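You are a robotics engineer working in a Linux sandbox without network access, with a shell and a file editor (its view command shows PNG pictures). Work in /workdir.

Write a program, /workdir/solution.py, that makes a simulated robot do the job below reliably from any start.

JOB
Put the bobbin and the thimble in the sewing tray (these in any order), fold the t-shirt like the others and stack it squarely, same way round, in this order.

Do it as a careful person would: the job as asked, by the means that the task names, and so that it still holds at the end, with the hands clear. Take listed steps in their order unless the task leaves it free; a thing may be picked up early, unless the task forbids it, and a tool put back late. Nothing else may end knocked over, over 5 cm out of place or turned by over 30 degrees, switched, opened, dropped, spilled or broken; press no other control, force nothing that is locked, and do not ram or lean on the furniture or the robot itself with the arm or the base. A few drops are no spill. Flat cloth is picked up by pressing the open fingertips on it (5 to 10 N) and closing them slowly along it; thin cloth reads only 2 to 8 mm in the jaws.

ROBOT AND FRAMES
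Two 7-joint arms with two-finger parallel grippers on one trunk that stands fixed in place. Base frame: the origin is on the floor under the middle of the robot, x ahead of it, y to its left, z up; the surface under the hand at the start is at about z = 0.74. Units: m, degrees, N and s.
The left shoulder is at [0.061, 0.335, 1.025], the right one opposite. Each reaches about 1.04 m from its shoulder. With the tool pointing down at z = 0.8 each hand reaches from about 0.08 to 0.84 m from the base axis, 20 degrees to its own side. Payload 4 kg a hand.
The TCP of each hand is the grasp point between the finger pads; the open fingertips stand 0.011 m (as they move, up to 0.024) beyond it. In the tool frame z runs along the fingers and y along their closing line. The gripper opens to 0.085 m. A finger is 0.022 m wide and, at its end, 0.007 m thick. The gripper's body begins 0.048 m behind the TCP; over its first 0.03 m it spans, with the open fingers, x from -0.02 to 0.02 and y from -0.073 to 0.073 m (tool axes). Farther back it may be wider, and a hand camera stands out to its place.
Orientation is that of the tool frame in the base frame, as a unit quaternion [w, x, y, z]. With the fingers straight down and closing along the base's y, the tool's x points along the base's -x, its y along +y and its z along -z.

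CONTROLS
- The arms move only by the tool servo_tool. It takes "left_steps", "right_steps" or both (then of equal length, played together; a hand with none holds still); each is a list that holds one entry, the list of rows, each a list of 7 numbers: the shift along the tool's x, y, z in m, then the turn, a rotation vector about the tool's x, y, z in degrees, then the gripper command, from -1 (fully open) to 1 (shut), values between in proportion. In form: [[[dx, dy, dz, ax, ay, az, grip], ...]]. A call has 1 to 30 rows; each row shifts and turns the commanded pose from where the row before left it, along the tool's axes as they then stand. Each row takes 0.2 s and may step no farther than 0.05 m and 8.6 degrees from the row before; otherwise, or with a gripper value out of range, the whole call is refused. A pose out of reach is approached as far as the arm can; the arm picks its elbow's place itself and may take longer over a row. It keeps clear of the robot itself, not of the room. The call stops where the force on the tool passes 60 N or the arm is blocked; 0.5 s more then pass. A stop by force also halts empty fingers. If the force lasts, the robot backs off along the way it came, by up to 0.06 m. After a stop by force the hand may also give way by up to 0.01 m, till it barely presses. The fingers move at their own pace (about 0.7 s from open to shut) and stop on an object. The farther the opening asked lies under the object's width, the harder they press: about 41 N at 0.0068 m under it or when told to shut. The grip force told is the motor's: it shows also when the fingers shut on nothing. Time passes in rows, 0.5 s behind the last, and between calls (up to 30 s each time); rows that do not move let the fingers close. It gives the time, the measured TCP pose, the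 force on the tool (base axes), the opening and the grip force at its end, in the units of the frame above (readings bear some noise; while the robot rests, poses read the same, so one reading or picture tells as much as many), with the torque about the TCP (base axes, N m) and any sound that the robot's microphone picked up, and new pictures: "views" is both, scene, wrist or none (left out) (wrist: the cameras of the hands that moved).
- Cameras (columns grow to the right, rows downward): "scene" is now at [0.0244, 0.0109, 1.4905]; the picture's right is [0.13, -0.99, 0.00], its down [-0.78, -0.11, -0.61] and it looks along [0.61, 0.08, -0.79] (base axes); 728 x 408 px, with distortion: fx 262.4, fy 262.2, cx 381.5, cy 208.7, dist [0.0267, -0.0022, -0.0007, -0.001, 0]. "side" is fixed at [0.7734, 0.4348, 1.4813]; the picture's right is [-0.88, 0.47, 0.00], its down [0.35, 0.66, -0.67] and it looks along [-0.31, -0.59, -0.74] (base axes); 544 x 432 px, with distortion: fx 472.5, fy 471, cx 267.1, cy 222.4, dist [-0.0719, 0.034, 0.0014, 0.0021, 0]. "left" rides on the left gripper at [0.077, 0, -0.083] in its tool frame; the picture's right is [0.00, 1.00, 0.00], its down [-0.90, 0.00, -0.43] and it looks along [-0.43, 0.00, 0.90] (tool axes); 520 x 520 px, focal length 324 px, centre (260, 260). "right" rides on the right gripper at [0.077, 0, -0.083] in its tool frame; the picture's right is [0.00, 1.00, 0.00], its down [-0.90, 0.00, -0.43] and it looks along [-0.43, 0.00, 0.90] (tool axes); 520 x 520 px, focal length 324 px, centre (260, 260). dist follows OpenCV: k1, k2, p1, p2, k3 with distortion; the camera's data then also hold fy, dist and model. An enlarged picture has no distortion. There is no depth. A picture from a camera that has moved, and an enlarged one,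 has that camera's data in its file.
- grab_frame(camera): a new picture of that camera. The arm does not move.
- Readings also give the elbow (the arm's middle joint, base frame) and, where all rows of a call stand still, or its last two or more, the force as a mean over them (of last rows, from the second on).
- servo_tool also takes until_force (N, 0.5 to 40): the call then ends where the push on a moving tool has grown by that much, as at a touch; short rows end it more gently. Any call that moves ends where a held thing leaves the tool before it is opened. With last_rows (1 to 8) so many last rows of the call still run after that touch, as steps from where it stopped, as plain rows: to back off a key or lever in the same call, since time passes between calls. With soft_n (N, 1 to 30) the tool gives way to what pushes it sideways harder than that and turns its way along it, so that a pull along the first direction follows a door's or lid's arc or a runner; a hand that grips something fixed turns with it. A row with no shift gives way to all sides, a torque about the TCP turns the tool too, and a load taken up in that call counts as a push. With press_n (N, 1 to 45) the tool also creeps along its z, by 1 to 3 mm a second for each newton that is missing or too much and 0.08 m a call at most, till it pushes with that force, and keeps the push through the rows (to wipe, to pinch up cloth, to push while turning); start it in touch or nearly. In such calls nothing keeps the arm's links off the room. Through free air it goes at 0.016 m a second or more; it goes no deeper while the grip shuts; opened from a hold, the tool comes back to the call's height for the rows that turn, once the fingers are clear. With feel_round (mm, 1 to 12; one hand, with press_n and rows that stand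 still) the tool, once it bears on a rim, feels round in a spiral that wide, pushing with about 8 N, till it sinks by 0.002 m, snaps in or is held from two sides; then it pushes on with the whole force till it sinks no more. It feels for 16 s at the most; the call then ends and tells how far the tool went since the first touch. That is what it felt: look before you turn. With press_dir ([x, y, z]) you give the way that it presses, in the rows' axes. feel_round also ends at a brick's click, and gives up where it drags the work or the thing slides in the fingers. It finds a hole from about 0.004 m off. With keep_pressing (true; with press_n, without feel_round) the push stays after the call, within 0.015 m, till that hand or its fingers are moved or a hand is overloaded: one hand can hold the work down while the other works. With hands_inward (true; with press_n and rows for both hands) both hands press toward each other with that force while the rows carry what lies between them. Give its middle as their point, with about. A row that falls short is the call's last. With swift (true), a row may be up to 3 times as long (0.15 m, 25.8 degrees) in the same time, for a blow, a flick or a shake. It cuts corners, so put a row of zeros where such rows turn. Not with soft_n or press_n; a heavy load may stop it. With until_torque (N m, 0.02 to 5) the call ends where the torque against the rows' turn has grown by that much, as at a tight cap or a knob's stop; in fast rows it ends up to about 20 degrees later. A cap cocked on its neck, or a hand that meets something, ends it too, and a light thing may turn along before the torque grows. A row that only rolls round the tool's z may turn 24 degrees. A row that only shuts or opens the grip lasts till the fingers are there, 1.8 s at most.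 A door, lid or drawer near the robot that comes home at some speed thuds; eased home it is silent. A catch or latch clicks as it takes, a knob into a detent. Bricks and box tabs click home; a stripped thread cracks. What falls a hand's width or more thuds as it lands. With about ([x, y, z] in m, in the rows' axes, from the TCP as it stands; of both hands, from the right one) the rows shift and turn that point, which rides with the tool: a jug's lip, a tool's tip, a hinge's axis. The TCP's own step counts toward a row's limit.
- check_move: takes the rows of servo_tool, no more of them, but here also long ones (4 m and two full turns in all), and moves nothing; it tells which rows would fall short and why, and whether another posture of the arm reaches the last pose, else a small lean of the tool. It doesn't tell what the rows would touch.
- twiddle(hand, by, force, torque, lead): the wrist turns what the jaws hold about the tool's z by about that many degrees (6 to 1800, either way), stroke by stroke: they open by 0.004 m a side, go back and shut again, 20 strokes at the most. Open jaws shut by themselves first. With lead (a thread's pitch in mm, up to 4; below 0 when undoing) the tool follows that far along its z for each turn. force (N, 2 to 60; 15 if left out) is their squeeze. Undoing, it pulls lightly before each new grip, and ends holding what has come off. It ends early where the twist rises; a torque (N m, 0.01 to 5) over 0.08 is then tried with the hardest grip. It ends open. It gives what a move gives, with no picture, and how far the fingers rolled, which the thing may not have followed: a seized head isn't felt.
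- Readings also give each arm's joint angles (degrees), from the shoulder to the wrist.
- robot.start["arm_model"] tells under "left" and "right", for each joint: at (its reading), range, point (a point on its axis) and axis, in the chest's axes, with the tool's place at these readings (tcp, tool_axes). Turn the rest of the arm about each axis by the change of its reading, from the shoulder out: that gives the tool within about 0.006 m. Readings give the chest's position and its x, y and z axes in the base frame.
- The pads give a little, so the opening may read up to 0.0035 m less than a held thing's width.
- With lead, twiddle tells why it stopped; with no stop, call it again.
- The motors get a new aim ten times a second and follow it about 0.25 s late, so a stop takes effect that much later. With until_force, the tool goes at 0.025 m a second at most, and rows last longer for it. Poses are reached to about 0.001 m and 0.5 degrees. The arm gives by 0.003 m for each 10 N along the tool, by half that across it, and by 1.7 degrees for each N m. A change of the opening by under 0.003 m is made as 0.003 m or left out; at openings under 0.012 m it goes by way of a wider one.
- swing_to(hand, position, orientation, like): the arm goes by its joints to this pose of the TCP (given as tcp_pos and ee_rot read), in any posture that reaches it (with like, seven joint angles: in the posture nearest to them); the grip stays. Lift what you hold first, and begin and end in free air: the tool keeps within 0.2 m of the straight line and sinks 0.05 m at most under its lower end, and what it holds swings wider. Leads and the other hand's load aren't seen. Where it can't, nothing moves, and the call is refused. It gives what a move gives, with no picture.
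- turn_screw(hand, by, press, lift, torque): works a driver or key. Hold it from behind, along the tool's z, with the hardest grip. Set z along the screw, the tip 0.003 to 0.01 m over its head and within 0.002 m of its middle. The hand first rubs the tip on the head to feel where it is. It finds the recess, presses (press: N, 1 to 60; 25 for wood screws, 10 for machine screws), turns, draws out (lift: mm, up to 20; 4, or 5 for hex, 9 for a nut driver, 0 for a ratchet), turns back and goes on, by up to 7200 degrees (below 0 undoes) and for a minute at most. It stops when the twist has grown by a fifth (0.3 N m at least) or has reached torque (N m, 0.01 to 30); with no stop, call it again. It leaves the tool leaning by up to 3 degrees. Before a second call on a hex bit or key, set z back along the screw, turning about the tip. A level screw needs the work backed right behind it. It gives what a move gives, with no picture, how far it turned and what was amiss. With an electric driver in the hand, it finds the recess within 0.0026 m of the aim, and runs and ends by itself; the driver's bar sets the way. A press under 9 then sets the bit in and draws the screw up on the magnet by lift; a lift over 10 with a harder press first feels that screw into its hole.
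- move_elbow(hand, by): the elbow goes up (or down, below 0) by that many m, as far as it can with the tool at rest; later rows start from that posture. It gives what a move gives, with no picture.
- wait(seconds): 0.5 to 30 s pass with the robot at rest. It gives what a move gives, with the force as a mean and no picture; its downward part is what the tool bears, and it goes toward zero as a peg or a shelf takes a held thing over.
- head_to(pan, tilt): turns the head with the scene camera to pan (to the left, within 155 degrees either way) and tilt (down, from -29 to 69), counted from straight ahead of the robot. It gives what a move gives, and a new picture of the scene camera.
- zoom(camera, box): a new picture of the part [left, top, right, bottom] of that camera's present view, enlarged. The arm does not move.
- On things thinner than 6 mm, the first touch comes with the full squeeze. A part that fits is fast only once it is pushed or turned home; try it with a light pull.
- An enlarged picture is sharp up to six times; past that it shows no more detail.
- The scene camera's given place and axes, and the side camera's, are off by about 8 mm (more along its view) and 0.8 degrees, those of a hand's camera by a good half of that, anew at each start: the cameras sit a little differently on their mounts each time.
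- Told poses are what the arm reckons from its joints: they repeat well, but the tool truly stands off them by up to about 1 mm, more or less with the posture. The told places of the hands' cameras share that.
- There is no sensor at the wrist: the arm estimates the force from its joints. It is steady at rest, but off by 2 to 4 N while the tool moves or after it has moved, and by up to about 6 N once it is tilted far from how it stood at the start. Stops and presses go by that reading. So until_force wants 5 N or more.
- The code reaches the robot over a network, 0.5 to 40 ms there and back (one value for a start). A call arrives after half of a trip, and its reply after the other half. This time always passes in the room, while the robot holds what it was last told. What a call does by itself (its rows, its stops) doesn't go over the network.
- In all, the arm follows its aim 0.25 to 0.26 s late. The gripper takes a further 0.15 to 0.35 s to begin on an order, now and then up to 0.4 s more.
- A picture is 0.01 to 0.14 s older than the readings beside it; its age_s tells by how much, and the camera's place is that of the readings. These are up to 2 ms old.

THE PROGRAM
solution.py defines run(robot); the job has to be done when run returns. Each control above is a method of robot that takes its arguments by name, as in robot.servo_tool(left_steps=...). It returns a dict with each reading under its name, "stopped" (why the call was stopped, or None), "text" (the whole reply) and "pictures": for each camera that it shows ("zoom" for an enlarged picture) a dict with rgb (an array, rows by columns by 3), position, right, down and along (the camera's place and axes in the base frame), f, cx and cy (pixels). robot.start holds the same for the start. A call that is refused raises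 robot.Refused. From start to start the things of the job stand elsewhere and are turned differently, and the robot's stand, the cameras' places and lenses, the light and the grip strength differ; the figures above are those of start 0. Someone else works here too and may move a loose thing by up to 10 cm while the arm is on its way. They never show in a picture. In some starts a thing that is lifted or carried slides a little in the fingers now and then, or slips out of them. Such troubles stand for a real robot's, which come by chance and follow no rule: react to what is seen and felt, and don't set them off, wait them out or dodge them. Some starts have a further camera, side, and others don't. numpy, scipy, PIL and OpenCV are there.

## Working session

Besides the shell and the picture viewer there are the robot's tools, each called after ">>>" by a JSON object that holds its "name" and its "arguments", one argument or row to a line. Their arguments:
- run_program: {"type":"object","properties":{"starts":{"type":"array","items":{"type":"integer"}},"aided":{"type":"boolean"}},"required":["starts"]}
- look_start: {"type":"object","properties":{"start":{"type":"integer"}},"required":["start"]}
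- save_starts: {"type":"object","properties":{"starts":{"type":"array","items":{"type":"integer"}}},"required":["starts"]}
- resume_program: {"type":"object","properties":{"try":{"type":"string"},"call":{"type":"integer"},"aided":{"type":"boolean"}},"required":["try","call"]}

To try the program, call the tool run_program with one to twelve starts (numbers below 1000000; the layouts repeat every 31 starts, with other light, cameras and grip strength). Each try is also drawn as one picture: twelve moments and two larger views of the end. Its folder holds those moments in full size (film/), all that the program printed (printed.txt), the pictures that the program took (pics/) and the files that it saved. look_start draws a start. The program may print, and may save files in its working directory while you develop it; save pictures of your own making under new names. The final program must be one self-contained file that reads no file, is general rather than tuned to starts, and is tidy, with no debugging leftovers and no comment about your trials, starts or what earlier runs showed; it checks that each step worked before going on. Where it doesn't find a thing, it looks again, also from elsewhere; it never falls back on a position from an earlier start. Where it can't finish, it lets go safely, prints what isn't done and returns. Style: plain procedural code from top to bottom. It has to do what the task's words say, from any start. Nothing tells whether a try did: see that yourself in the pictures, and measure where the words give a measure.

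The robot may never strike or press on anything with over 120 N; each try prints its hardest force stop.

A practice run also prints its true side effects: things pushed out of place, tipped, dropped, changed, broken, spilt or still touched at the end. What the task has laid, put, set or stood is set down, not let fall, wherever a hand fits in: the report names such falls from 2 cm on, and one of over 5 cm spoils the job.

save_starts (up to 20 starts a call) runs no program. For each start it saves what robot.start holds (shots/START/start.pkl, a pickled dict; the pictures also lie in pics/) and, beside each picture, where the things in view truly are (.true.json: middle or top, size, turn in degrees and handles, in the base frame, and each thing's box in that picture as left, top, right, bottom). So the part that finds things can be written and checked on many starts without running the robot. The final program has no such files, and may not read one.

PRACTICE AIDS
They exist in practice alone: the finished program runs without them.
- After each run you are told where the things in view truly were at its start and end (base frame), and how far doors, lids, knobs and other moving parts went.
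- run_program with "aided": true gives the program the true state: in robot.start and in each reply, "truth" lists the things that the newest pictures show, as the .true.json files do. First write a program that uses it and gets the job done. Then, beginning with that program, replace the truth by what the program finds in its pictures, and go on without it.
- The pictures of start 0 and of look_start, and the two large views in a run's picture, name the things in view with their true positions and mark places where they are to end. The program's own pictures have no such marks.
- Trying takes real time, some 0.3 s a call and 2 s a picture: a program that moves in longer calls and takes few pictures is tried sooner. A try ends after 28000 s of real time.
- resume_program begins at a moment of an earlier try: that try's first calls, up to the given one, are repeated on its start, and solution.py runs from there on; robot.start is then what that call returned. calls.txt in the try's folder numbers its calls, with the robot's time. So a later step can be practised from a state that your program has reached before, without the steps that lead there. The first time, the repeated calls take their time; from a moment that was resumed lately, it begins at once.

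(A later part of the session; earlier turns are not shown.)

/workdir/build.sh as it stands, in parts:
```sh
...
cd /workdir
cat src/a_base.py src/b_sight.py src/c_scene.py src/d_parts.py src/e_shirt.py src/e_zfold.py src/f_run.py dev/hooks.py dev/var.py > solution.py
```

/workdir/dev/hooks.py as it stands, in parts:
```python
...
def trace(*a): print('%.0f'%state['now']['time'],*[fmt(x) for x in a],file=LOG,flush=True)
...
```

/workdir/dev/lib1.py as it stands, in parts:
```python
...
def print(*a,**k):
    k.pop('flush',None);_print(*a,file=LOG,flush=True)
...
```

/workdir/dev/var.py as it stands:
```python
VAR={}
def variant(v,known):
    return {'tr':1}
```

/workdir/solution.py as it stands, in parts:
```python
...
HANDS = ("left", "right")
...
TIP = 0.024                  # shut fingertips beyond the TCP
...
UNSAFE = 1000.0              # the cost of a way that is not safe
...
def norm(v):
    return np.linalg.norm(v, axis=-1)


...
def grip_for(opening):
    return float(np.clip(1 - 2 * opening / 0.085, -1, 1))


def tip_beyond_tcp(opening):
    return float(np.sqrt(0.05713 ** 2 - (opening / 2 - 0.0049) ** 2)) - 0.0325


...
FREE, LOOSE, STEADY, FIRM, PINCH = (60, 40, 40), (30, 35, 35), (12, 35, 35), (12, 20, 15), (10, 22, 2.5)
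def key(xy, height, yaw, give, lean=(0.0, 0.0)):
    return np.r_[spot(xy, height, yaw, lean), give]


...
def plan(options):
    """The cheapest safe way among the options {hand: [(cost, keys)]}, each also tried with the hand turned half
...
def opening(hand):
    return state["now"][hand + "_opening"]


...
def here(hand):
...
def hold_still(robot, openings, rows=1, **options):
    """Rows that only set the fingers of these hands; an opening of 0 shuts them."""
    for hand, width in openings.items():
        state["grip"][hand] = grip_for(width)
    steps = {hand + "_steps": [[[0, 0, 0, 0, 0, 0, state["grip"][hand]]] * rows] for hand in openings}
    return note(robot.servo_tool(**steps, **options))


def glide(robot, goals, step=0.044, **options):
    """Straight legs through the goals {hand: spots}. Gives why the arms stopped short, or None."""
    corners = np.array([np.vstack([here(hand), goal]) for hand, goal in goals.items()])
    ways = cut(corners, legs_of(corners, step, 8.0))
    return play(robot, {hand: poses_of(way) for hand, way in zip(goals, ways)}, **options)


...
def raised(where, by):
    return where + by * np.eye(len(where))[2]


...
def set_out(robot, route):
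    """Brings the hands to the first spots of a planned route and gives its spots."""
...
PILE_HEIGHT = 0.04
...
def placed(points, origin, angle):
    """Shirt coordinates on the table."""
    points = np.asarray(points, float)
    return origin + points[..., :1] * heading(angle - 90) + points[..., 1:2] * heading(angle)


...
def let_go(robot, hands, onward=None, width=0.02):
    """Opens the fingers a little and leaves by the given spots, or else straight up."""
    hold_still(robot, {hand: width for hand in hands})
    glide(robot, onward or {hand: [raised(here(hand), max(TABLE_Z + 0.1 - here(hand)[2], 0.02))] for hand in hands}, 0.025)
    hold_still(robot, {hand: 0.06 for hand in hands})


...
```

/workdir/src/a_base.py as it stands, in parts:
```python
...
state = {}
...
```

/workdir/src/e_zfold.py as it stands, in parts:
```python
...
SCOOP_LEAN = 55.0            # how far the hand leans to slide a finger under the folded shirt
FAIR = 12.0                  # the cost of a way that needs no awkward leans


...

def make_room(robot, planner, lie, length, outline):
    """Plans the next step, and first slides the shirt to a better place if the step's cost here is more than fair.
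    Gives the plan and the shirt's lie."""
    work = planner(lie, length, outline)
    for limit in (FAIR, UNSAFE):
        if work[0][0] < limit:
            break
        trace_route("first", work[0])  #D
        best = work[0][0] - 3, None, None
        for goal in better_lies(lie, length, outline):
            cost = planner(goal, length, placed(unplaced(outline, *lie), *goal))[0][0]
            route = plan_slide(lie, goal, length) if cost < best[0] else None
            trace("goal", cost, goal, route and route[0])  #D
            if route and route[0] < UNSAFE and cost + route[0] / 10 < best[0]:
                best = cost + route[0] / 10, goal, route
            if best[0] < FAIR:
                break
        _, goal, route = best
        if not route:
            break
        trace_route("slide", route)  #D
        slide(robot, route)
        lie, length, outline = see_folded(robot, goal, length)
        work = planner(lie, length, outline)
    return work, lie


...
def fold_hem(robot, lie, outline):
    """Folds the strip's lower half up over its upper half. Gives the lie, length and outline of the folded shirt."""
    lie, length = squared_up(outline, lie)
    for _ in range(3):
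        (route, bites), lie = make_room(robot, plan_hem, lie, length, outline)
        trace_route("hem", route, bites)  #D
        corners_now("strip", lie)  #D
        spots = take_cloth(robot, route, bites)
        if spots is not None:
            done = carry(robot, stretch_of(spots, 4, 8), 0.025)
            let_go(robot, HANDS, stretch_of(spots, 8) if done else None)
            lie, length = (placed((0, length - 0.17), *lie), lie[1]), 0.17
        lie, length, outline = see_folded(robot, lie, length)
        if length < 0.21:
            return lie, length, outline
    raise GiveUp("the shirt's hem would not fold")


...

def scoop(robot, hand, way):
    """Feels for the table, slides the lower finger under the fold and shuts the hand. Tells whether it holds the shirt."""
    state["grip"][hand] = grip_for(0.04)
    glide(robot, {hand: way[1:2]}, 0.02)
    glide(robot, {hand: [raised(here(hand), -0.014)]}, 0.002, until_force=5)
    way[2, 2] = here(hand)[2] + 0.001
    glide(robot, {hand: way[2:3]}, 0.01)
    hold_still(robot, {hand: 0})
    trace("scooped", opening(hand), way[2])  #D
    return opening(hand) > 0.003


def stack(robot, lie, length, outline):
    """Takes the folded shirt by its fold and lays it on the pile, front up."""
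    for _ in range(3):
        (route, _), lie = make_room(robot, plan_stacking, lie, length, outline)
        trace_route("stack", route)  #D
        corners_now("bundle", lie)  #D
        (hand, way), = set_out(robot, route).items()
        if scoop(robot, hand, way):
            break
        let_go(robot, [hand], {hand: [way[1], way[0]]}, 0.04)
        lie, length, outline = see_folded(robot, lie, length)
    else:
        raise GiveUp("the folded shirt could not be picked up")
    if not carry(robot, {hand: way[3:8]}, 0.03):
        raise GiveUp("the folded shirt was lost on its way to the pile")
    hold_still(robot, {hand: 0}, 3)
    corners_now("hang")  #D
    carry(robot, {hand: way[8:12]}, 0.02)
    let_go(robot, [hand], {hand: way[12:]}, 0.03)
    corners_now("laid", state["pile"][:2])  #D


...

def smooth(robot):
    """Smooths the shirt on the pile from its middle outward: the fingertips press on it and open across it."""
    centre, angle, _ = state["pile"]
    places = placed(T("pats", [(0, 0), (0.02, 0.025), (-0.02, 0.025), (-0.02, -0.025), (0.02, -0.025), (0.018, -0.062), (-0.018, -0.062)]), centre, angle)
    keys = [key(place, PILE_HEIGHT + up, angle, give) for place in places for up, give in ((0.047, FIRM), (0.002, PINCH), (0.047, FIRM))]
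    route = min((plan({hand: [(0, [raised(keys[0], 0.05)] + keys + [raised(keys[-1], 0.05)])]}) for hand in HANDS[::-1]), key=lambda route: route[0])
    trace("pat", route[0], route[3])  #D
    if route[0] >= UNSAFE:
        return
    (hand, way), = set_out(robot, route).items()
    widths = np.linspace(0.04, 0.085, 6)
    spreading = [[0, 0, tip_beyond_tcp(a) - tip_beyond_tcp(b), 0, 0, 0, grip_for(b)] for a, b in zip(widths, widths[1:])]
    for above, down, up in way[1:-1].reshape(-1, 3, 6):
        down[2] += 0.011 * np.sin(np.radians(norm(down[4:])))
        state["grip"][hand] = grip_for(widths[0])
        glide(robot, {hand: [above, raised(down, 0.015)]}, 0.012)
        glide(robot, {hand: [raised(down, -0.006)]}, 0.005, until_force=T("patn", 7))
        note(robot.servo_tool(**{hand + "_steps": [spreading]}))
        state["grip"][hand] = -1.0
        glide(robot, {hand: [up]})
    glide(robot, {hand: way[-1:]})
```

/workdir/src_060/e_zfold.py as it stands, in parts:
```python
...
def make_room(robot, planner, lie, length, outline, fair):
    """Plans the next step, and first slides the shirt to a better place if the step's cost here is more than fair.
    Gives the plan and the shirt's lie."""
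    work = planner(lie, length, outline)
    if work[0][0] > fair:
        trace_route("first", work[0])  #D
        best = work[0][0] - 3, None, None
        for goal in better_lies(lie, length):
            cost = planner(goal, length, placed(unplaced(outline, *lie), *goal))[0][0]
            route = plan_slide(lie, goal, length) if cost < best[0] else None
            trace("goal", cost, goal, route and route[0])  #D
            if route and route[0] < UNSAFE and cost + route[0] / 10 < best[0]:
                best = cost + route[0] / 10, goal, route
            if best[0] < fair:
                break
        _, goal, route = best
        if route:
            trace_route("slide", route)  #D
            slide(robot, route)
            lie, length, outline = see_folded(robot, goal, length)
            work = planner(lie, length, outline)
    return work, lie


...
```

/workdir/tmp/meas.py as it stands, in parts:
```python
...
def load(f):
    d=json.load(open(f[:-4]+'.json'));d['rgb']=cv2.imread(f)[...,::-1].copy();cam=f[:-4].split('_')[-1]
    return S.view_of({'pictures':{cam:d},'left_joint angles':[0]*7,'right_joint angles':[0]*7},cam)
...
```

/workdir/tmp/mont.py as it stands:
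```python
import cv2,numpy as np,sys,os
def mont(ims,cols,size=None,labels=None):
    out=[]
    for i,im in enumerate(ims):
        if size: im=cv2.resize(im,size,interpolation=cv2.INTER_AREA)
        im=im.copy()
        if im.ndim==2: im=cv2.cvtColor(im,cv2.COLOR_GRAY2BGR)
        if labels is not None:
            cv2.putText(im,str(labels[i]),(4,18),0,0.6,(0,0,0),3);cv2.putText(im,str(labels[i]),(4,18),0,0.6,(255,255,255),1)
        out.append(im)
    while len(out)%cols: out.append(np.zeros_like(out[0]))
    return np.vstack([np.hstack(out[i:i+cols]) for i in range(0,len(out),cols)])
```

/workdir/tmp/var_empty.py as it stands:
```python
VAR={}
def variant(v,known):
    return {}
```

```bash
cd /workdir; for r in runs/081_* runs/079_* runs/073_*; do echo "${r##*start}($(( ${r##*start} % 31 ))): $(awk '$2=="bundle"{f=1} f&&$2=="route"&&($3=="first"||$3=="stack"){printf " %s %.1f",$3,$4}' $r/log.txt)"; done | paste - - - ; grep -l "arm was blocked" runs/0[5-8]*/log.txt; python3 - <<'E'
import pickle
s=pickle.load(open('/workdir/runs/081_start873/state.pkl','rb'))[0]
print(s['model']['right']['range'],s['walls'],s['doubt'])
E
```

```text
869(1):  first 45.2 stack 6.8	872(4):  first 1430.0 stack 3.9	873(5):  stack 10.8 first 47.1 stack 4.8
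878(10):  stack 8.5	880(12):  first 1267.0 stack 4.0	881(13):  first 24.4 stack 3.4
883(15):  first 17.5 stack 4.9	884(16):  first 1391.0 stack 2.8	885(17):  first 1185.0 stack 3.7
887(19):  stack 7.3	889(21):  first 1054.0 stack 5.1	904(5):  first 379.4 stack 4.7
806(0):  first 83.5 stack 6.7	807(1):  first 1474.0 stack 6.0	810(4):  first 1358.0 stack 3.9
811(5):  first 47.2 stack 4.7	813(7):  first 19.7 stack 5.0	815(9):  first 36.0 stack 4.5
816(10):  first 1039.0 stack 5.4	837(0):  stack 7.8	838(1):  first 1555.0 stack 6.1
841(4):  first 488.7 stack 3.9	842(5):  first 63.9 stack 4.8	847(10):  stack 7.2
745(1):  first 96.6 stack 7.1	747(3):  stack 6.9	748(4):  first 453.6 stack 4.0
750(6):  stack 6.8	751(7):  stack 5.2	753(9):  first 36.4 stack 4.4
754(10):  first 255.8 stack 4.9	762(18):  stack 6.3	764(20):  first 316.8 stack 3.6
766(22):  first 1186.0 stack 3.3	772(28):  first 25.6 stack 4.4	774(30):  stack 6.0
runs/081_start873/log.txt
[[-175.  175.]
 [-126.  126.]
 [-175.  175.]
 [   2.  145.]
 [-175.  175.]
 [-117.  117.]
 [-175.  175.]] [(array([-0.99999349,  0.00360785]), np.float64(-0.8958293004494972)), (array([0.00360785, 0.99999349]), np.float64(-0.5413453458916134))] 0.005
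```

```bash
cd /workdir; python3 - <<'E'
p='src/e_zfold.py';s=open(p).read()
a=s.index('def smooth(')
s=s[:a]+'''def smooth(robot):
    """Pats the shirt on the pile flat with the open fingertips, from its middle to its fold."""
    centre, angle, _ = state["pile"]
    pats = [((0.0, 0.0), 0.08), ((0.0, -0.035), 0.03)]
    pats += [((across, along), 0.075) for along in (-0.035, -0.062) for across in (0.022, -0.022)]
    keys = [key(placed(place, centre, angle), PILE_HEIGHT + up, angle, give) for place, _ in pats
            for up, give in ((0.047, FIRM), (0.002, PINCH), (0.047, FIRM))]
    keys = [raised(keys[0], 0.05)] + keys + [raised(keys[-1], 0.05)]
    route = min((plan({hand: [(0, keys)]}) for hand in HANDS[::-1]), key=lambda route: route[0])
    trace("pat", route[0], route[3])  #D
    if route[0] >= UNSAFE:
        return
    (hand, way), = set_out(robot, route).items()
    for (above, down, up), (_, width) in zip(way[1:-1].reshape(-1, 3, 6), pats):
        down[2] += tip_beyond_tcp(width) - TIP + 0.011 * np.sin(np.radians(norm(down[4:])))
        state["grip"][hand] = grip_for(width)
        glide(robot, {hand: [above, raised(down, 0.015)]}, 0.02)
        glide(robot, {hand: [raised(down, -0.004)]}, 0.005, until_force=9)
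        glide(robot, {hand: [up]})
    glide(robot, {hand: way[-1:]})
'''
s=s.replace('''FAIR = 12.0                  # the cost of a way that needs no awkward leans
''','')
s=s.replace('def make_room(robot, planner, lie, length, outline):','def make_room(robot, planner, fair, lie, length, outline):')
s=s.replace('for limit in (FAIR, UNSAFE):','for limit in (fair, UNSAFE):').replace('if best[0] < FAIR:','if best[0] < fair:')
s=s.replace('make_room(robot, plan_hem, lie','make_room(robot, plan_hem, 12, lie').replace('make_room(robot, plan_stacking, lie','make_room(robot, plan_stacking, 8, lie')
old=s[s.index('def scoop('):s.index('def stack(')]
new='''def scoop(robot, hand, way):
    """Feels for the table, slides the lower finger under the fold and shuts the hand. Tells whether it holds the
    shirt; if not, it has backed out."""
    state["grip"][hand] = grip_for(0.04)
    if glide(robot, {hand: way[1:2]}, 0.02):
        let_go(robot, [hand], {hand: way[:1]}, 0.04)
        return False
    glide(robot, {hand: [raised(here(hand), -0.014)]}, 0.002, until_force=5)
    way[2, 2] = here(hand)[2] + 0.001
    glide(robot, {hand: way[2:3]}, 0.01)
    hold_still(robot, {hand: 0})
    trace("scooped", opening(hand), way[2])  #D
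    if opening(hand) > 0.003:
        return True
    let_go(robot, [hand], {hand: way[1::-1]}, 0.04)
    return False


'''
s=s.replace(old,new).replace('''        let_go(robot, [hand], {hand: [way[1], way[0]]}, 0.04)
''','')
open(p,'w').write(s)
E
grep -n "FAIR" src/*.py dev/hooks.py; grep -h "scooped" runs/07[39]*/log.txt runs/081*/log.txt | awk '{print $3}' | sort -n | tr '\n' ' '; ./build.sh; python3 tmp/dry.py 4 2>&1 | tail -4 | cut -c1-200; cp tmp/var_empty.py dev/var.py; python3 final.py; python3 tmp/unused.py; wc solution.py; cp -r src src_082
```

```text
0 0.0036 0.0037 0.0039 0.004 0.004 0.004 0.0041 0.0043 0.0043 0.0044 0.0044 0.0045 0.0048 0.0048 0.0048 0.0048 0.0048 0.0049 0.005 0.0051 0.0051 0.0051 0.0053 0.0053 0.0053 0.0053 0.0056 0.0056 0.0056 0.0056 0.0056 0.0059 0.0063 0.0064 0.0065 0.0071 219 carry None (0.011)
222 pat 0 {'right': 0}
247 END real 58
252 check ([0. 0.] 0 [0.178 0.163] [0.178 0.163])
1671 lines
plan_stacking unused {'_outline'}
undefined set()
[]
 1670 11369 86304 solution.py
```

>>> {"name": "run_program", "arguments": {
  "starts": [891,892,893,894,895,897,870,876,879,886,935,899]
}}

```text
start 891: the program ran to its end; ended at 552 s after 198 calls; force stops 0; side effects: none; picture: runs/082_start891/film.png
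truly, at the start (base frame, m): bobbin middle [0.505, -0.071, 0.759], turned 177.0 degrees; tee tray top [0.514, 0.072, 0.744], turned -19.0 degrees; thimble middle [0.439, -0.172, 0.751], turned 119.0 degrees; baby t-shirt middle [0.731, -0.208, 0.763], its own corners (two of the hem, then the upper outer ends) [[0.793, -0.247, 0.775], [0.644, -0.273, 0.742], [0.702, -0.115, 0.741], [0.81, -0.227, 0.767]], the middle of its top edge [0.804, -0.243, 0.742], 25% lying open; sewing tray middle [0.514, 0.072, 0.754], turned -19.0 degrees; reel divider middle [0.517, 0.24, 0.771], turned 0.0 degrees; end cheek middle [0.555, 0.225, 0.771], turned 0.0 degrees; reel divider middle [0.593, 0.24, 0.771], turned 0.0 degrees; reel divider middle [0.631, 0.24, 0.771], turned 0.0 degrees; folded baby t-shirt middle [0.667, -0.394, 0.77], turned -121.0 degrees; upright holder middle [0.612, 0.24, 0.747], turned 0.0 degrees; end cheek middle [0.669, 0.225, 0.771], turned 0.0 degrees; folded baby t-shirt middle [0.675, -0.395, 0.75], turned -124.0 degrees; reel divider middle [0.707, 0.24, 0.771], turned 0.0 degrees
truly, at the end (base frame, m): bobbin middle [0.54, 0.063, 0.763], turned -172.0 degrees; tee tray top [0.514, 0.072, 0.744], turned -19.0 degrees; thimble middle [0.489, 0.08, 0.755], turned 69.0 degrees; baby t-shirt middle [0.657, -0.389, 0.793], its own corners (two of the hem, then the upper outer ends) [[0.758, -0.399, 0.782], [0.675, -0.471, 0.785], [0.664, -0.376, 0.802], [0.666, -0.397, 0.786]], the middle of its top edge [0.736, -0.444, 0.782], 30% lying open; guide bar middle [0.486, 0.425, 0.764], turned -180.0 degrees; rod knob middle [0.517, 0.425, 0.759], turned -180.0 degrees; reel rod middle [0.55, 0.428, 0.764], turned -180.0 degrees; rod holder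 middle [0.517, 0.425, 0.752], turned -90.0 degrees; reel divider middle [0.517, 0.24, 0.771], turned 0.0 degrees; end cheek middle [0.555, 0.225, 0.771], turned 0.0 degrees; folded baby t-shirt middle [0.667, -0.394, 0.77], turned -121.0 degrees; reel divider middle [0.593, 0.24, 0.771], turned 0.0 degrees; folded baby t-shirt middle [0.675, -0.395, 0.75], turned -124.0 degrees; dispenser board middle [0.681, 0.425, 0.75], turned -90.0 degrees; reel divider middle [0.631, 0.24, 0.771], turned 0.0 degrees; upright holder middle [0.612, 0.24, 0.747], turned 0.0 degrees

start 892: the program ran to its end; ended at 464 s after 177 calls; force stops 0; side effects: none; picture: runs/082_start892/film.png
truly, at the start (base frame, m): bobbin middle [0.526, -0.02, 0.759], turned 74.0 degrees; tee tray top [0.482, 0.09, 0.744], turned 0.0 degrees; thimble middle [0.277, -0.133, 0.751], turned -174.0 degrees; baby t-shirt middle [0.555, -0.17, 0.763], its own corners (two of the hem, then the upper outer ends) [[0.618, -0.208, 0.775], [0.469, -0.237, 0.742], [0.524, -0.078, 0.741], [0.634, -0.188, 0.767]], the middle of its top edge [0.628, -0.203, 0.742], 25% lying open; end cheek middle [0.519, 0.225, 0.771], turned 0.0 degrees; reel divider middle [0.557, 0.24, 0.771], turned 0.0 degrees; reel divider middle [0.481, 0.24, 0.771], turned 0.0 degrees; sewing tray middle [0.482, 0.09, 0.754], turned 0.0 degrees; reel divider middle [0.443, 0.24, 0.771], turned 0.0 degrees; end cheek middle [0.405, 0.225, 0.771], turned 0.0 degrees; upright holder middle [0.462, 0.24, 0.747], turned 0.0 degrees; reel divider middle [0.367, 0.24, 0.771], turned 0.0 degrees; folded baby t-shirt middle [0.621, -0.421, 0.77], turned -85.0 degrees; folded baby t-shirt middle [0.631, -0.414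, 0.75], turned -88.0 degrees; dispenser board middle [0.531, 0.425, 0.75], turned -90.0 degrees; rod knob middle [0.368, 0.425, 0.759], turned -180.0 degrees
truly, at the end (base frame, m): bobbin middle [0.51, 0.092, 0.763], turned 102.0 degrees; tee tray top [0.483, 0.093, 0.744], turned -1.0 degrees; thimble middle [0.457, 0.094, 0.755], turned -114.0 degrees; baby t-shirt middle [0.605, -0.42, 0.794], its own corners (two of the hem, then the upper outer ends) [[0.682, -0.39, 0.785], [0.683, -0.432, 0.79], [0.598, -0.409, 0.796], [0.613, -0.438, 0.789]], the middle of its top edge [0.688, -0.414, 0.782], 27% lying open; reel rod middle [0.4, 0.428, 0.764], turned -180.0 degrees; guide bar middle [0.336, 0.425, 0.764], turned -180.0 degrees; rod knob middle [0.368, 0.425, 0.759], turned -180.0 degrees; rod holder middle [0.367, 0.425, 0.752], turned -90.0 degrees; dispenser board middle [0.531, 0.425, 0.75], turned -90.0 degrees; reel divider middle [0.367, 0.24, 0.771], turned 0.0 degrees; reel divider middle [0.443, 0.24, 0.771], turned 0.0 degrees; end cheek middle [0.405, 0.225, 0.771], turned 0.0 degrees; reel divider middle [0.481, 0.24, 0.771], turned 0.0 degrees; folded baby t-shirt middle [0.621, -0.421, 0.77], turned -85.0 degrees; upright holder middle [0.462, 0.24, 0.747], turned 0.0 degrees; end cheek middle [0.519, 0.225, 0.771], turned 0.0 degrees

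start 893: the program ran to its end; ended at 499 s after 193 calls; force stops 0; side effects: none; picture: runs/082_start893/film.png
truly, at the start (base frame, m): bobbin middle [0.509, 0.111, 0.759], turned 71.0 degrees; tee tray top [0.632, 0.14, 0.744], turned 0.0 degrees; thimble middle [0.559, -0.156, 0.751], turned -14.0 degrees; baby t-shirt middle [0.706, -0.128, 0.763], its own corners (two of the hem, then the upper outer ends) [[0.765, -0.172, 0.775], [0.614, -0.186, 0.742], [0.683, -0.033, 0.741], [0.783, -0.153, 0.767]], the middle of its top edge [0.776, -0.167, 0.742], 25% lying open; folded baby t-shirt middle [0.58, -0.339, 0.77], turned -66.0 degrees; reel divider middle [0.517, 0.29, 0.771], turned 0.0 degrees; end cheek middle [0.555, 0.275, 0.771], turned 0.0 degrees; folded baby t-shirt middle [0.586, -0.327, 0.75], turned -68.0 degrees; reel divider middle [0.593, 0.29, 0.771], turned 0.0 degrees; reel divider middle [0.631, 0.29, 0.771], turned 0.0 degrees; upright holder middle [0.612, 0.29, 0.747], turned 0.0 degrees; end cheek middle [0.669, 0.275, 0.771], turned 0.0 degrees; sewing tray middle [0.632, 0.14, 0.754], turned 0.0 degrees; reel divider middle [0.707, 0.29, 0.771], turned 0.0 degrees; guide bar middle [0.485, 0.475, 0.764], turned -180.0 degrees; rod knob middle [0.517, 0.475, 0.759], turned -180.0 degrees
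truly, at the end (base frame, m): bobbin middle [0.606, 0.141, 0.763], turned 56.0 degrees; tee tray top [0.632, 0.14, 0.744], turned 0.0 degrees; thimble middle [0.66, 0.14, 0.755], turned 31.0 degrees; baby t-shirt middle [0.557, -0.347, 0.793], its own corners (two of the hem, then the upper outer ends) [[0.631, -0.265, 0.786], [0.653, -0.338, 0.79], [0.54, -0.351, 0.792], [0.554, -0.372, 0.791]], the middle of its top edge [0.637, -0.328, 0.795], 28% lying open; guide bar middle [0.485, 0.475, 0.764], turned -180.0 degrees; rod knob middle [0.517, 0.475, 0.759], turned -180.0 degrees; folded baby t-shirt middle [0.581, -0.339, 0.77], turned -66.0 degrees; rod holder middle [0.517, 0.475, 0.752], turned -90.0 degrees; reel rod middle [0.549, 0.478, 0.764], turned -180.0 degrees; reel divider middle [0.517, 0.29, 0.771], turned 0.0 degrees; folded baby t-shirt middle [0.586, -0.327, 0.75], turned -68.0 degrees; end cheek middle [0.555, 0.275, 0.771], turned 0.0 degrees; reel divider middle [0.593, 0.29, 0.771], turned 0.0 degrees; reel divider middle [0.631, 0.29, 0.771], turned 0.0 degrees; upright holder middle [0.612, 0.29, 0.747], turned 0.0 degrees; dispenser board middle [0.681, 0.475, 0.75], turned -90.0 degrees

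start 894: the program ran to its end; ended at 568 s after 193 calls; force stops 0; side effects: none; picture: runs/082_start894/film.png
truly, at the start (base frame, m): bobbin middle [0.392, 0.112, 0.759], turned 57.0 degrees; tee tray top [0.532, 0.14, 0.744], turned 0.0 degrees; thimble middle [0.526, 0.027, 0.751], turned -56.0 degrees; baby t-shirt middle [0.612, -0.065, 0.763], its own corners (two of the hem, then the upper outer ends) [[0.678, -0.099, 0.775], [0.531, -0.138, 0.742], [0.575, 0.025, 0.741], [0.693, -0.078, 0.767]], the middle of its top edge [0.688, -0.093, 0.742], 25% lying open; reel divider middle [0.493, 0.29, 0.771], turned 0.0 degrees; end cheek middle [0.455, 0.275, 0.771], turned 0.0 degrees; reel divider middle [0.531, 0.29, 0.771], turned 0.0 degrees; reel divider middle [0.417, 0.29, 0.771], turned 0.0 degrees; end cheek middle [0.569, 0.275, 0.771], turned 0.0 degrees; upright holder middle [0.512, 0.29, 0.747], turned 0.0 degrees; reel divider middle [0.607, 0.29, 0.771], turned 0.0 degrees; sewing tray middle [0.532, 0.14, 0.754], turned 0.0 degrees; folded baby t-shirt middle [0.505, -0.335, 0.77], turned -51.0 degrees; folded baby t-shirt middle [0.507, -0.329, 0.75], turned -54.0 degrees; rod knob middle [0.417, 0.475, 0.759], turned -180.0 degrees; guide bar middle [0.385, 0.475, 0.764], turned -180.0 degrees
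truly, at the end (base frame, m): bobbin middle [0.506, 0.139, 0.763], turned 46.0 degrees; tee tray top [0.532, 0.14, 0.744], turned 0.0 degrees; thimble middle [0.561, 0.139, 0.755], turned -27.0 degrees; baby t-shirt middle [0.49, -0.351, 0.793], its own corners (two of the hem, then the upper outer ends) [[0.531, -0.267, 0.783], [0.579, -0.321, 0.792], [0.475, -0.349, 0.802], [0.488, -0.346, 0.786]], the middle of its top edge [0.556, -0.302, 0.784], 27% lying open; guide bar middle [0.385, 0.475, 0.764], turned -180.0 degrees; rod knob middle [0.417, 0.475, 0.759], turned -180.0 degrees; reel rod middle [0.449, 0.478, 0.764], turned -180.0 degrees; folded baby t-shirt middle [0.505, -0.335, 0.77], turned -51.0 degrees; rod holder middle [0.417, 0.475, 0.752], turned -90.0 degrees; folded baby t-shirt middle [0.507, -0.329, 0.75], turned -54.0 degrees; reel divider middle [0.417, 0.29, 0.771], turned 0.0 degrees; end cheek middle [0.455, 0.275, 0.771], turned 0.0 degrees; reel divider middle [0.493, 0.29, 0.771], turned 0.0 degrees; reel divider middle [0.531, 0.29, 0.771], turned 0.0 degrees; dispenser board middle [0.581, 0.475, 0.75], turned -90.0 degrees; upright holder middle [0.512, 0.29, 0.747], turned 0.0 degrees

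start 895: the program ran to its end; ended at 542 s after 199 calls; force stops 0; side effects: none; picture: runs/082_start895/film.png
truly, at the start (base frame, m): bobbin middle [0.446, -0.042, 0.759], turned -171.0 degrees; tee tray top [0.632, 0.14, 0.744], turned 0.0 degrees; thimble middle [0.57, -0.015, 0.751], turned -139.0 degrees; baby t-shirt middle [0.721, -0.152, 0.763], its own corners (two of the hem, then the upper outer ends) [[0.777, -0.2, 0.775], [0.626, -0.204, 0.742], [0.706, -0.056, 0.741], [0.797, -0.183, 0.767]], the middle of its top edge [0.788, -0.197, 0.742], 25% lying open; folded baby t-shirt middle [0.653, -0.345, 0.77], turned -103.0 degrees; folded baby t-shirt middle [0.661, -0.352, 0.75], turned -105.0 degrees; reel divider middle [0.517, 0.29, 0.771], turned 0.0 degrees; end cheek middle [0.555, 0.275, 0.771], turned 0.0 degrees; reel divider middle [0.593, 0.29, 0.771], turned 0.0 degrees; sewing tray middle [0.632, 0.14, 0.754], turned 0.0 degrees; reel divider middle [0.631, 0.29, 0.771], turned 0.0 degrees; upright holder middle [0.612, 0.29, 0.747], turned 0.0 degrees; end cheek middle [0.669, 0.275, 0.771], turned 0.0 degrees; reel divider middle [0.707, 0.29, 0.771], turned 0.0 degrees; guide bar middle [0.485, 0.475, 0.764], turned -180.0 degrees; rod knob middle [0.517, 0.475, 0.759], turned -180.0 degrees
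truly, at the end (base frame, m): bobbin middle [0.607, 0.141, 0.763], turned -168.0 degrees; tee tray top [0.632, 0.14, 0.744], turned 0.0 degrees; thimble middle [0.661, 0.142, 0.755], turned -107.0 degrees; baby t-shirt middle [0.637, -0.338, 0.794], its own corners (two of the hem, then the upper outer ends) [[0.722, -0.33, 0.787], [0.7, -0.37, 0.792], [0.636, -0.329, 0.8], [0.629, -0.354, 0.795]], the middle of its top edge [0.715, -0.373, 0.782], 27% lying open; guide bar middle [0.485, 0.475, 0.764], turned -180.0 degrees; rod knob middle [0.517, 0.475, 0.759], turned -180.0 degrees; rod holder middle [0.517, 0.475, 0.752], turned -90.0 degrees; reel rod middle [0.549, 0.478, 0.764], turned -180.0 degrees; reel divider middle [0.517, 0.29, 0.771], turned 0.0 degrees; end cheek middle [0.555, 0.275, 0.771], turned 0.0 degrees; folded baby t-shirt middle [0.653, -0.345, 0.77], turned -103.0 degrees; reel divider middle [0.593, 0.29, 0.771], turned 0.0 degrees; folded baby t-shirt middle [0.661, -0.352, 0.75], turned -105.0 degrees; reel divider middle [0.631, 0.29, 0.771], turned 0.0 degrees; upright holder middle [0.612, 0.29, 0.747], turned 0.0 degrees; dispenser board middle [0.681, 0.475, 0.75], turned -90.0 degrees

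start 897: the program ran to its end; ended at 469 s after 186 calls; force stops 0; side effects: none; picture: runs/082_start897/film.png
truly, at the start (base frame, m): bobbin middle [0.423, -0.184, 0.759], turned 71.0 degrees; tee tray top [0.532, 0.14, 0.744], turned 0.0 degrees; thimble middle [0.377, 0.05, 0.751], turned 158.0 degrees; baby t-shirt middle [0.541, -0.134, 0.763], its own corners (two of the hem, then the upper outer ends) [[0.577, -0.199, 0.775], [0.434, -0.149, 0.742], [0.561, -0.039, 0.741], [0.601, -0.189, 0.767]], the middle of its top edge [0.588, -0.2, 0.742], 25% lying open; folded baby t-shirt middle [0.596, -0.312, 0.77], turned -98.0 degrees; folded baby t-shirt middle [0.604, -0.316, 0.75], turned -101.0 degrees; sewing tray middle [0.532, 0.14, 0.754], turned 0.0 degrees; end cheek middle [0.455, 0.275, 0.771], turned 0.0 degrees; reel divider middle [0.417, 0.29, 0.771], turned 0.0 degrees; reel divider middle [0.493, 0.29, 0.771], turned 0.0 degrees; reel divider middle [0.531, 0.29, 0.771], turned 0.0 degrees; end cheek middle [0.569, 0.275, 0.771], turned 0.0 degrees; upright holder middle [0.512, 0.29, 0.747], turned 0.0 degrees; reel divider middle [0.607, 0.29, 0.771], turned 0.0 degrees
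truly, at the end (base frame, m): bobbin middle [0.509, 0.143, 0.763], turned 60.0 degrees; tee tray top [0.532, 0.14, 0.744], turned 0.0 degrees; thimble middle [0.561, 0.14, 0.755], turned -158.0 degrees; baby t-shirt middle [0.582, -0.31, 0.793], its own corners (two of the hem, then the upper outer ends) [[0.666, -0.315, 0.782], [0.654, -0.361, 0.79], [0.566, -0.3, 0.8], [0.575, -0.323, 0.795]], the middle of its top edge [0.663, -0.326, 0.805], 28% lying open; guide bar middle [0.385, 0.475, 0.764], turned -180.0 degrees; rod knob middle [0.417, 0.475, 0.759], turned -180.0 degrees; reel rod middle [0.449, 0.478, 0.764], turned -180.0 degrees; rod holder middle [0.417, 0.475, 0.752], turned -90.0 degrees; reel divider middle [0.417, 0.29, 0.771], turned 0.0 degrees; end cheek middle [0.455, 0.275, 0.771], turned 0.0 degrees; reel divider middle [0.493, 0.29, 0.771], turned 0.0 degrees; folded baby t-shirt middle [0.596, -0.312, 0.77], turned -98.0 degrees; reel divider middle [0.531, 0.29, 0.771], turned 0.0 degrees; dispenser board middle [0.581, 0.475, 0.75], turned -90.0 degrees; upright holder middle [0.512, 0.29, 0.747], turned 0.0 degrees; folded baby t-shirt middle [0.604, -0.316, 0.75], turned -101.0 degrees

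start 870: the program ran to its end; ended at 546 s after 208 calls; force stops 0; side effects: none; picture: runs/082_start870/film.png
truly, at the start (base frame, m): bobbin middle [0.351, -0.08, 0.759], turned 168.0 degrees; tee tray top [0.432, 0.14, 0.744], turned 0.0 degrees; thimble middle [0.369, -0.288, 0.751], turned 134.0 degrees; baby t-shirt middle [0.55, -0.131, 0.763], its own corners (two of the hem, then the upper outer ends) [[0.603, -0.183, 0.775], [0.451, -0.176, 0.742], [0.541, -0.034, 0.741], [0.623, -0.167, 0.767]], the middle of its top edge [0.614, -0.18, 0.742], 25% lying open; folded baby t-shirt middle [0.496, -0.361, 0.77], turned -86.0 degrees; sewing tray middle [0.432, 0.14, 0.754], turned 0.0 degrees; folded baby t-shirt middle [0.506, -0.355, 0.75], turned -88.0 degrees; end cheek middle [0.469, 0.275, 0.771], turned 0.0 degrees; reel divider middle [0.431, 0.29, 0.771], turned 0.0 degrees; reel divider middle [0.393, 0.29, 0.771], turned 0.0 degrees; reel divider middle [0.507, 0.29, 0.771], turned 0.0 degrees; end cheek middle [0.355, 0.275, 0.771], turned 0.0 degrees; upright holder middle [0.412, 0.29, 0.747], turned 0.0 degrees; reel divider middle [0.317, 0.29, 0.771], turned 0.0 degrees
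truly, at the end (base frame, m): bobbin middle [0.404, 0.139, 0.763], turned -112.0 degrees; tee tray top [0.432, 0.14, 0.744], turned 0.0 degrees; thimble middle [0.462, 0.139, 0.755], turned 119.0 degrees; baby t-shirt middle [0.489, -0.359, 0.793], its own corners (two of the hem, then the upper outer ends) [[0.577, -0.323, 0.784], [0.569, -0.381, 0.791], [0.472, -0.345, 0.792], [0.488, -0.387, 0.792]], the middle of its top edge [0.575, -0.36, 0.787], 27% lying open; reel rod middle [0.35, 0.478, 0.764], turned -180.0 degrees; folded baby t-shirt middle [0.496, -0.361, 0.77], turned -86.0 degrees; rod knob middle [0.318, 0.475, 0.759], turned -180.0 degrees; guide bar middle [0.286, 0.475, 0.764], turned -180.0 degrees; rod holder middle [0.317, 0.475, 0.752], turned -90.0 degrees; folded baby t-shirt middle [0.506, -0.355, 0.75], turned -88.0 degrees; dispenser board middle [0.481, 0.475, 0.75], turned -90.0 degrees; reel divider middle [0.393, 0.29, 0.771], turned 0.0 degrees; reel divider middle [0.431, 0.29, 0.771], turned 0.0 degrees; end cheek middle [0.355, 0.275, 0.771], turned 0.0 degrees; reel divider middle [0.317, 0.29, 0.771], turned 0.0 degrees; end cheek middle [0.469, 0.275, 0.771], turned 0.0 degrees

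start 876: the program ran to its end; ended at 434 s after 176 calls; force stops 0; side effects: none; picture: runs/082_start876/film.png
truly, at the start (base frame, m): bobbin middle [0.555, -0.222, 0.759], turned -71.0 degrees; tee tray top [0.682, 0.04, 0.744], turned 0.0 degrees; thimble middle [0.674, -0.127, 0.751], turned -154.0 degrees; baby t-shirt middle [0.751, -0.216, 0.763], its own corners (two of the hem, then the upper outer ends) [[0.813, -0.256, 0.775], [0.663, -0.281, 0.742], [0.722, -0.123, 0.741], [0.83, -0.236, 0.767]], the middle of its top edge [0.823, -0.251, 0.742], 25% lying open; reel divider middle [0.567, 0.19, 0.771], turned 0.0 degrees; end cheek middle [0.605, 0.175, 0.771], turned 0.0 degrees; folded baby t-shirt middle [0.698, -0.453, 0.77], turned -92.0 degrees; reel divider middle [0.643, 0.19, 0.771], turned 0.0 degrees; sewing tray middle [0.682, 0.04, 0.754], turned 0.0 degrees; folded baby t-shirt middle [0.706, -0.453, 0.75], turned -94.0 degrees; reel divider middle [0.681, 0.19, 0.771], turned 0.0 degrees; upright holder middle [0.662, 0.19, 0.747], turned 0.0 degrees; end cheek middle [0.719, 0.175, 0.771], turned 0.0 degrees; reel divider middle [0.757, 0.19, 0.771], turned 0.0 degrees
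truly, at the end (base frame, m): bobbin middle [0.655, 0.042, 0.763], turned -82.0 degrees; tee tray top [0.682, 0.04, 0.744], turned 0.0 degrees; thimble middle [0.711, 0.041, 0.755], turned -168.0 degrees; baby t-shirt middle [0.676, -0.451, 0.794], its own corners (two of the hem, then the upper outer ends) [[0.759, -0.456, 0.784], [0.734, -0.497, 0.782], [0.668, -0.431, 0.802], [0.682, -0.483, 0.796]], the middle of its top edge [0.766, -0.465, 0.782], 28% lying open; guide bar middle [0.536, 0.375, 0.764], turned -180.0 degrees; rod knob middle [0.568, 0.375, 0.759], turned -180.0 degrees; reel rod middle [0.6, 0.378, 0.764], turned -180.0 degrees; rod holder middle [0.567, 0.375, 0.752], turned -90.0 degrees; folded baby t-shirt middle [0.698, -0.454, 0.77], turned -92.0 degrees; reel divider middle [0.567, 0.19, 0.771], turned 0.0 degrees; folded baby t-shirt middle [0.706, -0.453, 0.75], turned -94.0 degrees; end cheek middle [0.605, 0.175, 0.771], turned 0.0 degrees

start 879: the program ran to its end; ended at 477 s after 188 calls; force stops 0; side effects: none; picture: runs/082_start879/film.png
truly, at the start (base frame, m): bobbin middle [0.382, -0.12, 0.759], turned -58.0 degrees; tee tray top [0.532, 0.14, 0.744], turned 0.0 degrees; thimble middle [0.388, 0.051, 0.751], turned 49.0 degrees; baby t-shirt middle [0.539, -0.112, 0.763], its own corners (two of the hem, then the upper outer ends) [[0.592, -0.163, 0.775], [0.441, -0.158, 0.742], [0.529, -0.015, 0.741], [0.613, -0.147, 0.767]], the middle of its top edge [0.603, -0.161, 0.742], 25% lying open; folded baby t-shirt middle [0.573, -0.334, 0.77], turned -117.0 degrees; folded baby t-shirt middle [0.581, -0.336, 0.75], turned -120.0 degrees; end cheek middle [0.455, 0.275, 0.771], turned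 0.0 degrees; sewing tray middle [0.532, 0.14, 0.754], turned 0.0 degrees; reel divider middle [0.417, 0.29, 0.771], turned 0.0 degrees; reel divider middle [0.493, 0.29, 0.771], turned 0.0 degrees; reel divider middle [0.531, 0.29, 0.771], turned 0.0 degrees; end cheek middle [0.569, 0.275, 0.771], turned 0.0 degrees; upright holder middle [0.512, 0.29, 0.747], turned 0.0 degrees; reel divider middle [0.607, 0.29, 0.771], turned 0.0 degrees; guide bar middle [0.386, 0.475, 0.764], turned -180.0 degrees; rod knob middle [0.418, 0.475, 0.759], turned -180.0 degrees
truly, at the end (base frame, m): bobbin middle [0.507, 0.143, 0.763], turned -41.0 degrees; tee tray top [0.532, 0.142, 0.744], turned -1.0 degrees; thimble middle [0.559, 0.141, 0.755], turned 93.0 degrees; baby t-shirt middle [0.56, -0.328, 0.793], its own corners (two of the hem, then the upper outer ends) [[0.676, -0.33, 0.784], [0.627, -0.389, 0.791], [0.558, -0.303, 0.801], [0.558, -0.339, 0.789]], the middle of its top edge [0.628, -0.368, 0.805], 28% lying open; guide bar middle [0.386, 0.475, 0.764], turned -180.0 degrees; rod knob middle [0.418, 0.475, 0.759], turned -180.0 degrees; reel rod middle [0.45, 0.478, 0.764], turned -180.0 degrees; rod holder middle [0.417, 0.475, 0.752], turned -90.0 degrees; reel divider middle [0.417, 0.29, 0.771], turned 0.0 degrees; folded baby t-shirt middle [0.573, -0.334, 0.77], turned -117.0 degrees; end cheek middle [0.455, 0.275, 0.771], turned 0.0 degrees; reel divider middle [0.493, 0.29, 0.771], turned 0.0 degrees; folded baby t-shirt middle [0.581, -0.336, 0.75], turned -120.0 degrees; reel divider middle [0.531, 0.29, 0.771], turned 0.0 degrees; dispenser board middle [0.581, 0.475, 0.75], turned -90.0 degrees; upright holder middle [0.512, 0.29, 0.747], turned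 0.0 degrees

start 886: the program ran to its end; ended at 520 s after 203 calls; force stops 0; side effects: none; picture: runs/082_start886/film.png
truly, at the start (base frame, m): bobbin middle [0.451, -0.216, 0.759], turned -38.0 degrees; tee tray top [0.46, 0.06, 0.744], turned -146.0 degrees; thimble middle [0.482, -0.108, 0.751], turned 141.0 degrees; baby t-shirt middle [0.607, -0.162, 0.763], its own corners (two of the hem, then the upper outer ends) [[0.668, -0.203, 0.775], [0.518, -0.225, 0.742], [0.58, -0.069, 0.741], [0.685, -0.184, 0.767]], the middle of its top edge [0.679, -0.199, 0.742], 25% lying open; folded baby t-shirt middle [0.544, -0.389, 0.77], turned -100.0 degrees; folded baby t-shirt middle [0.553, -0.394, 0.75], turned -103.0 degrees; sewing tray middle [0.46, 0.06, 0.754], turned -146.0 degrees; end cheek middle [0.455, 0.225, 0.771], turned 0.0 degrees; reel divider middle [0.417, 0.24, 0.771], turned 0.0 degrees; reel divider middle [0.493, 0.24, 0.771], turned 0.0 degrees; reel divider middle [0.531, 0.24, 0.771], turned 0.0 degrees; end cheek middle [0.569, 0.225, 0.771], turned 0.0 degrees; upright holder middle [0.512, 0.24, 0.747], turned 0.0 degrees; reel divider middle [0.607, 0.24, 0.771], turned 0.0 degrees; rod knob middle [0.417, 0.425, 0.759], turned -180.0 degrees; guide bar middle [0.386, 0.425, 0.764], turned -180.0 degrees
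truly, at the end (base frame, m): bobbin middle [0.44, 0.047, 0.763], turned -30.0 degrees; tee tray top [0.46, 0.06, 0.744], turned -146.0 degrees; thimble middle [0.482, 0.077, 0.755], turned 143.0 degrees; baby t-shirt middle [0.555, -0.375, 0.793], its own corners (two of the hem, then the upper outer ends) [[0.616, -0.355, 0.793], [0.596, -0.438, 0.789], [0.62, -0.473, 0.759], [0.591, -0.355, 0.791]], the middle of its top edge [0.637, -0.363, 0.79], 32% lying open; guide bar middle [0.386, 0.425, 0.764], turned -180.0 degrees; rod knob middle [0.417, 0.425, 0.759], turned -180.0 degrees; reel rod middle [0.45, 0.428, 0.764], turned -180.0 degrees; rod holder middle [0.417, 0.425, 0.752], turned -90.0 degrees; folded baby t-shirt middle [0.544, -0.389, 0.77], turned -100.0 degrees; folded baby t-shirt middle [0.553, -0.394, 0.75], turned -103.0 degrees; reel divider middle [0.417, 0.24, 0.771], turned 0.0 degrees; dispenser board middle [0.581, 0.425, 0.75], turned -90.0 degrees; end cheek middle [0.455, 0.225, 0.771], turned 0.0 degrees; reel divider middle [0.493, 0.24, 0.771], turned 0.0 degrees; reel divider middle [0.531, 0.24, 0.771], turned 0.0 degrees; upright holder middle [0.512, 0.24, 0.747], turned 0.0 degrees
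Stopped, as the shirt does not lie squarely on the pile. Not done: stack it squarely.

start 935: the program ran to its end; ended at 470 s after 186 calls; force stops 0; side effects: none; picture: runs/082_start935/film.png
truly, at the start (base frame, m): bobbin middle [0.388, -0.159, 0.759], turned -26.0 degrees; tee tray top [0.482, 0.09, 0.744], turned 0.0 degrees; thimble middle [0.386, -0.308, 0.751], turned -72.0 degrees; baby t-shirt middle [0.574, -0.179, 0.763], its own corners (two of the hem, then the upper outer ends) [[0.645, -0.2, 0.775], [0.508, -0.265, 0.742], [0.521, -0.097, 0.741], [0.656, -0.176, 0.767]], the middle of its top edge [0.654, -0.192, 0.742], 25% lying open; sewing tray middle [0.482, 0.09, 0.754], turned 0.0 degrees; end cheek middle [0.405, 0.225, 0.771], turned 0.0 degrees; reel divider middle [0.367, 0.24, 0.771], turned 0.0 degrees; reel divider middle [0.443, 0.24, 0.771], turned 0.0 degrees; folded baby t-shirt middle [0.601, -0.376, 0.77], turned -87.0 degrees; reel divider middle [0.481, 0.24, 0.771], turned 0.0 degrees; end cheek middle [0.519, 0.225, 0.771], turned 0.0 degrees; upright holder middle [0.462, 0.24, 0.747], turned 0.0 degrees; folded baby t-shirt middle [0.611, -0.371, 0.75], turned -89.0 degrees; reel divider middle [0.557, 0.24, 0.771], turned 0.0 degrees
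truly, at the end (base frame, m): bobbin middle [0.457, 0.09, 0.763], turned -42.0 degrees; tee tray top [0.482, 0.09, 0.744], turned 0.0 degrees; thimble middle [0.509, 0.09, 0.755], turned -73.0 degrees; baby t-shirt middle [0.594, -0.376, 0.792], its own corners (two of the hem, then the upper outer ends) [[0.678, -0.291, 0.78], [0.685, -0.452, 0.775], [0.592, -0.361, 0.796], [0.588, -0.404, 0.786]], the middle of its top edge [0.684, -0.364, 0.782], 32% lying open; reel rod middle [0.4, 0.428, 0.764], turned -180.0 degrees; guide bar middle [0.336, 0.425, 0.764], turned -180.0 degrees; rod knob middle [0.368, 0.425, 0.759], turned -180.0 degrees; rod holder middle [0.367, 0.425, 0.752], turned -90.0 degrees; dispenser board middle [0.531, 0.425, 0.75], turned -90.0 degrees; reel divider middle [0.367, 0.24, 0.771], turned 0.0 degrees; reel divider middle [0.443, 0.24, 0.771], turned 0.0 degrees; end cheek middle [0.405, 0.225, 0.771], turned 0.0 degrees; reel divider middle [0.481, 0.24, 0.771], turned 0.0 degrees; folded baby t-shirt middle [0.602, -0.376, 0.77], turned -87.0 degrees; upright holder middle [0.462, 0.24, 0.747], turned 0.0 degrees; end cheek middle [0.519, 0.225, 0.771], turned 0.0 degrees

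start 899: the program ran to its end; ended at 396 s after 159 calls; force stops 0; side effects: none; picture: runs/082_start899/film.png
truly, at the start (base frame, m): bobbin middle [0.543, -0.034, 0.759], turned -164.0 degrees; tee tray top [0.632, 0.14, 0.744], turned 0.0 degrees; thimble middle [0.504, 0.032, 0.751], turned 64.0 degrees; baby t-shirt middle [0.728, -0.117, 0.763], its own corners (two of the hem, then the upper outer ends) [[0.775, -0.174, 0.775], [0.625, -0.151, 0.742], [0.73, -0.019, 0.741], [0.797, -0.16, 0.767]], the middle of its top edge [0.786, -0.172, 0.742], 25% lying open; reel divider middle [0.517, 0.29, 0.771], turned 0.0 degrees; end cheek middle [0.555, 0.275, 0.771], turned 0.0 degrees; reel divider middle [0.593, 0.29, 0.771], turned 0.0 degrees; reel divider middle [0.631, 0.29, 0.771], turned 0.0 degrees; upright holder middle [0.612, 0.29, 0.747], turned 0.0 degrees; end cheek middle [0.669, 0.275, 0.771], turned 0.0 degrees; sewing tray middle [0.632, 0.14, 0.754], turned 0.0 degrees; reel divider middle [0.707, 0.29, 0.771], turned 0.0 degrees; guide bar middle [0.485, 0.475, 0.764], turned -180.0 degrees; rod knob middle [0.517, 0.475, 0.759], turned -180.0 degrees; rod holder middle [0.517, 0.475, 0.752], turned -90.0 degrees; reel rod middle [0.549, 0.478, 0.764], turned -180.0 degrees
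truly, at the end (base frame, m): bobbin middle [0.608, 0.141, 0.763], turned -134.0 degrees; tee tray top [0.632, 0.14, 0.744], turned 0.0 degrees; thimble middle [0.661, 0.141, 0.755], turned 94.0 degrees; baby t-shirt middle [0.729, -0.322, 0.794], its own corners (two of the hem, then the upper outer ends) [[0.799, -0.27, 0.789], [0.802, -0.35, 0.787], [0.734, -0.316, 0.798], [0.728, -0.345, 0.789]], the middle of its top edge [0.817, -0.313, 0.783], 29% lying open; guide bar middle [0.485, 0.475, 0.764], turned -180.0 degrees; rod knob middle [0.517, 0.475, 0.759], turned -180.0 degrees; rod holder middle [0.517, 0.475, 0.752], turned -90.0 degrees; reel rod middle [0.549, 0.478, 0.764], turned -180.0 degrees; reel divider middle [0.517, 0.29, 0.771], turned 0.0 degrees; end cheek middle [0.555, 0.275, 0.771], turned 0.0 degrees; reel divider middle [0.593, 0.29, 0.771], turned 0.0 degrees; reel divider middle [0.631, 0.29, 0.771], turned 0.0 degrees; upright holder middle [0.612, 0.29, 0.747], turned 0.0 degrees; dispenser board middle [0.681, 0.475, 0.75], turned -90.0 degrees; end cheek middle [0.669, 0.275, 0.771], turned 0.0 degrees; folded baby t-shirt middle [0.737, -0.322, 0.77], turned -83.0 degrees
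```

```bash
cd /workdir; cp solution.py tmp/sol_082.py; python3 tmp/meas.py 082 all 330 4
```

```text
870 pile [165. 158.] beyond left,right,fold,collar mm [ 4.  1.  5. 13.] turn 0 size [170. 158.]
876 pile [164. 157.] beyond left,right,fold,collar mm [ 6.  3. 19. 10.] turn -4 size [174. 159.]
879 pile [164. 158.] beyond left,right,fold,collar mm [ 5.  3. 12. 12.] turn -6 size [174. 161.]
886 pile [165. 158.] beyond left,right,fold,collar mm [15. 14.  6. 32.] turn None size None
891 pile [164. 158.] beyond left,right,fold,collar mm [ 5. 11. 14. 24.] turn -9 size [176. 158.]
892 pile [166. 158.] beyond left,right,fold,collar mm [ 2. -1. 14. 10.] turn 0 size [170. 152.]
893 pile [165. 158.] beyond left,right,fold,collar mm [ 5.  3. 19.  4.] turn -2 size [175. 158.]
894 pile [164. 158.] beyond left,right,fold,collar mm [ 3.  8. 17.  7.] turn 2 size [170. 157.]
895 pile [165. 158.] beyond left,right,fold,collar mm [ 3.  3. 16. 11.] turn -5 size [171. 157.]
897 pile [166. 159.] beyond left,right,fold,collar mm [ 4.  5. 12. 18.] turn 0 size [170. 164.]
899 pile [165. 159.] beyond left,right,fold,collar mm [ 6.  6.  8. 18.] turn 2 size [155. 175.]
935 pile [163. 157.] beyond left,right,fold,collar mm [10. 20.  5. 26.] turn 4 size [173. 179.]
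```

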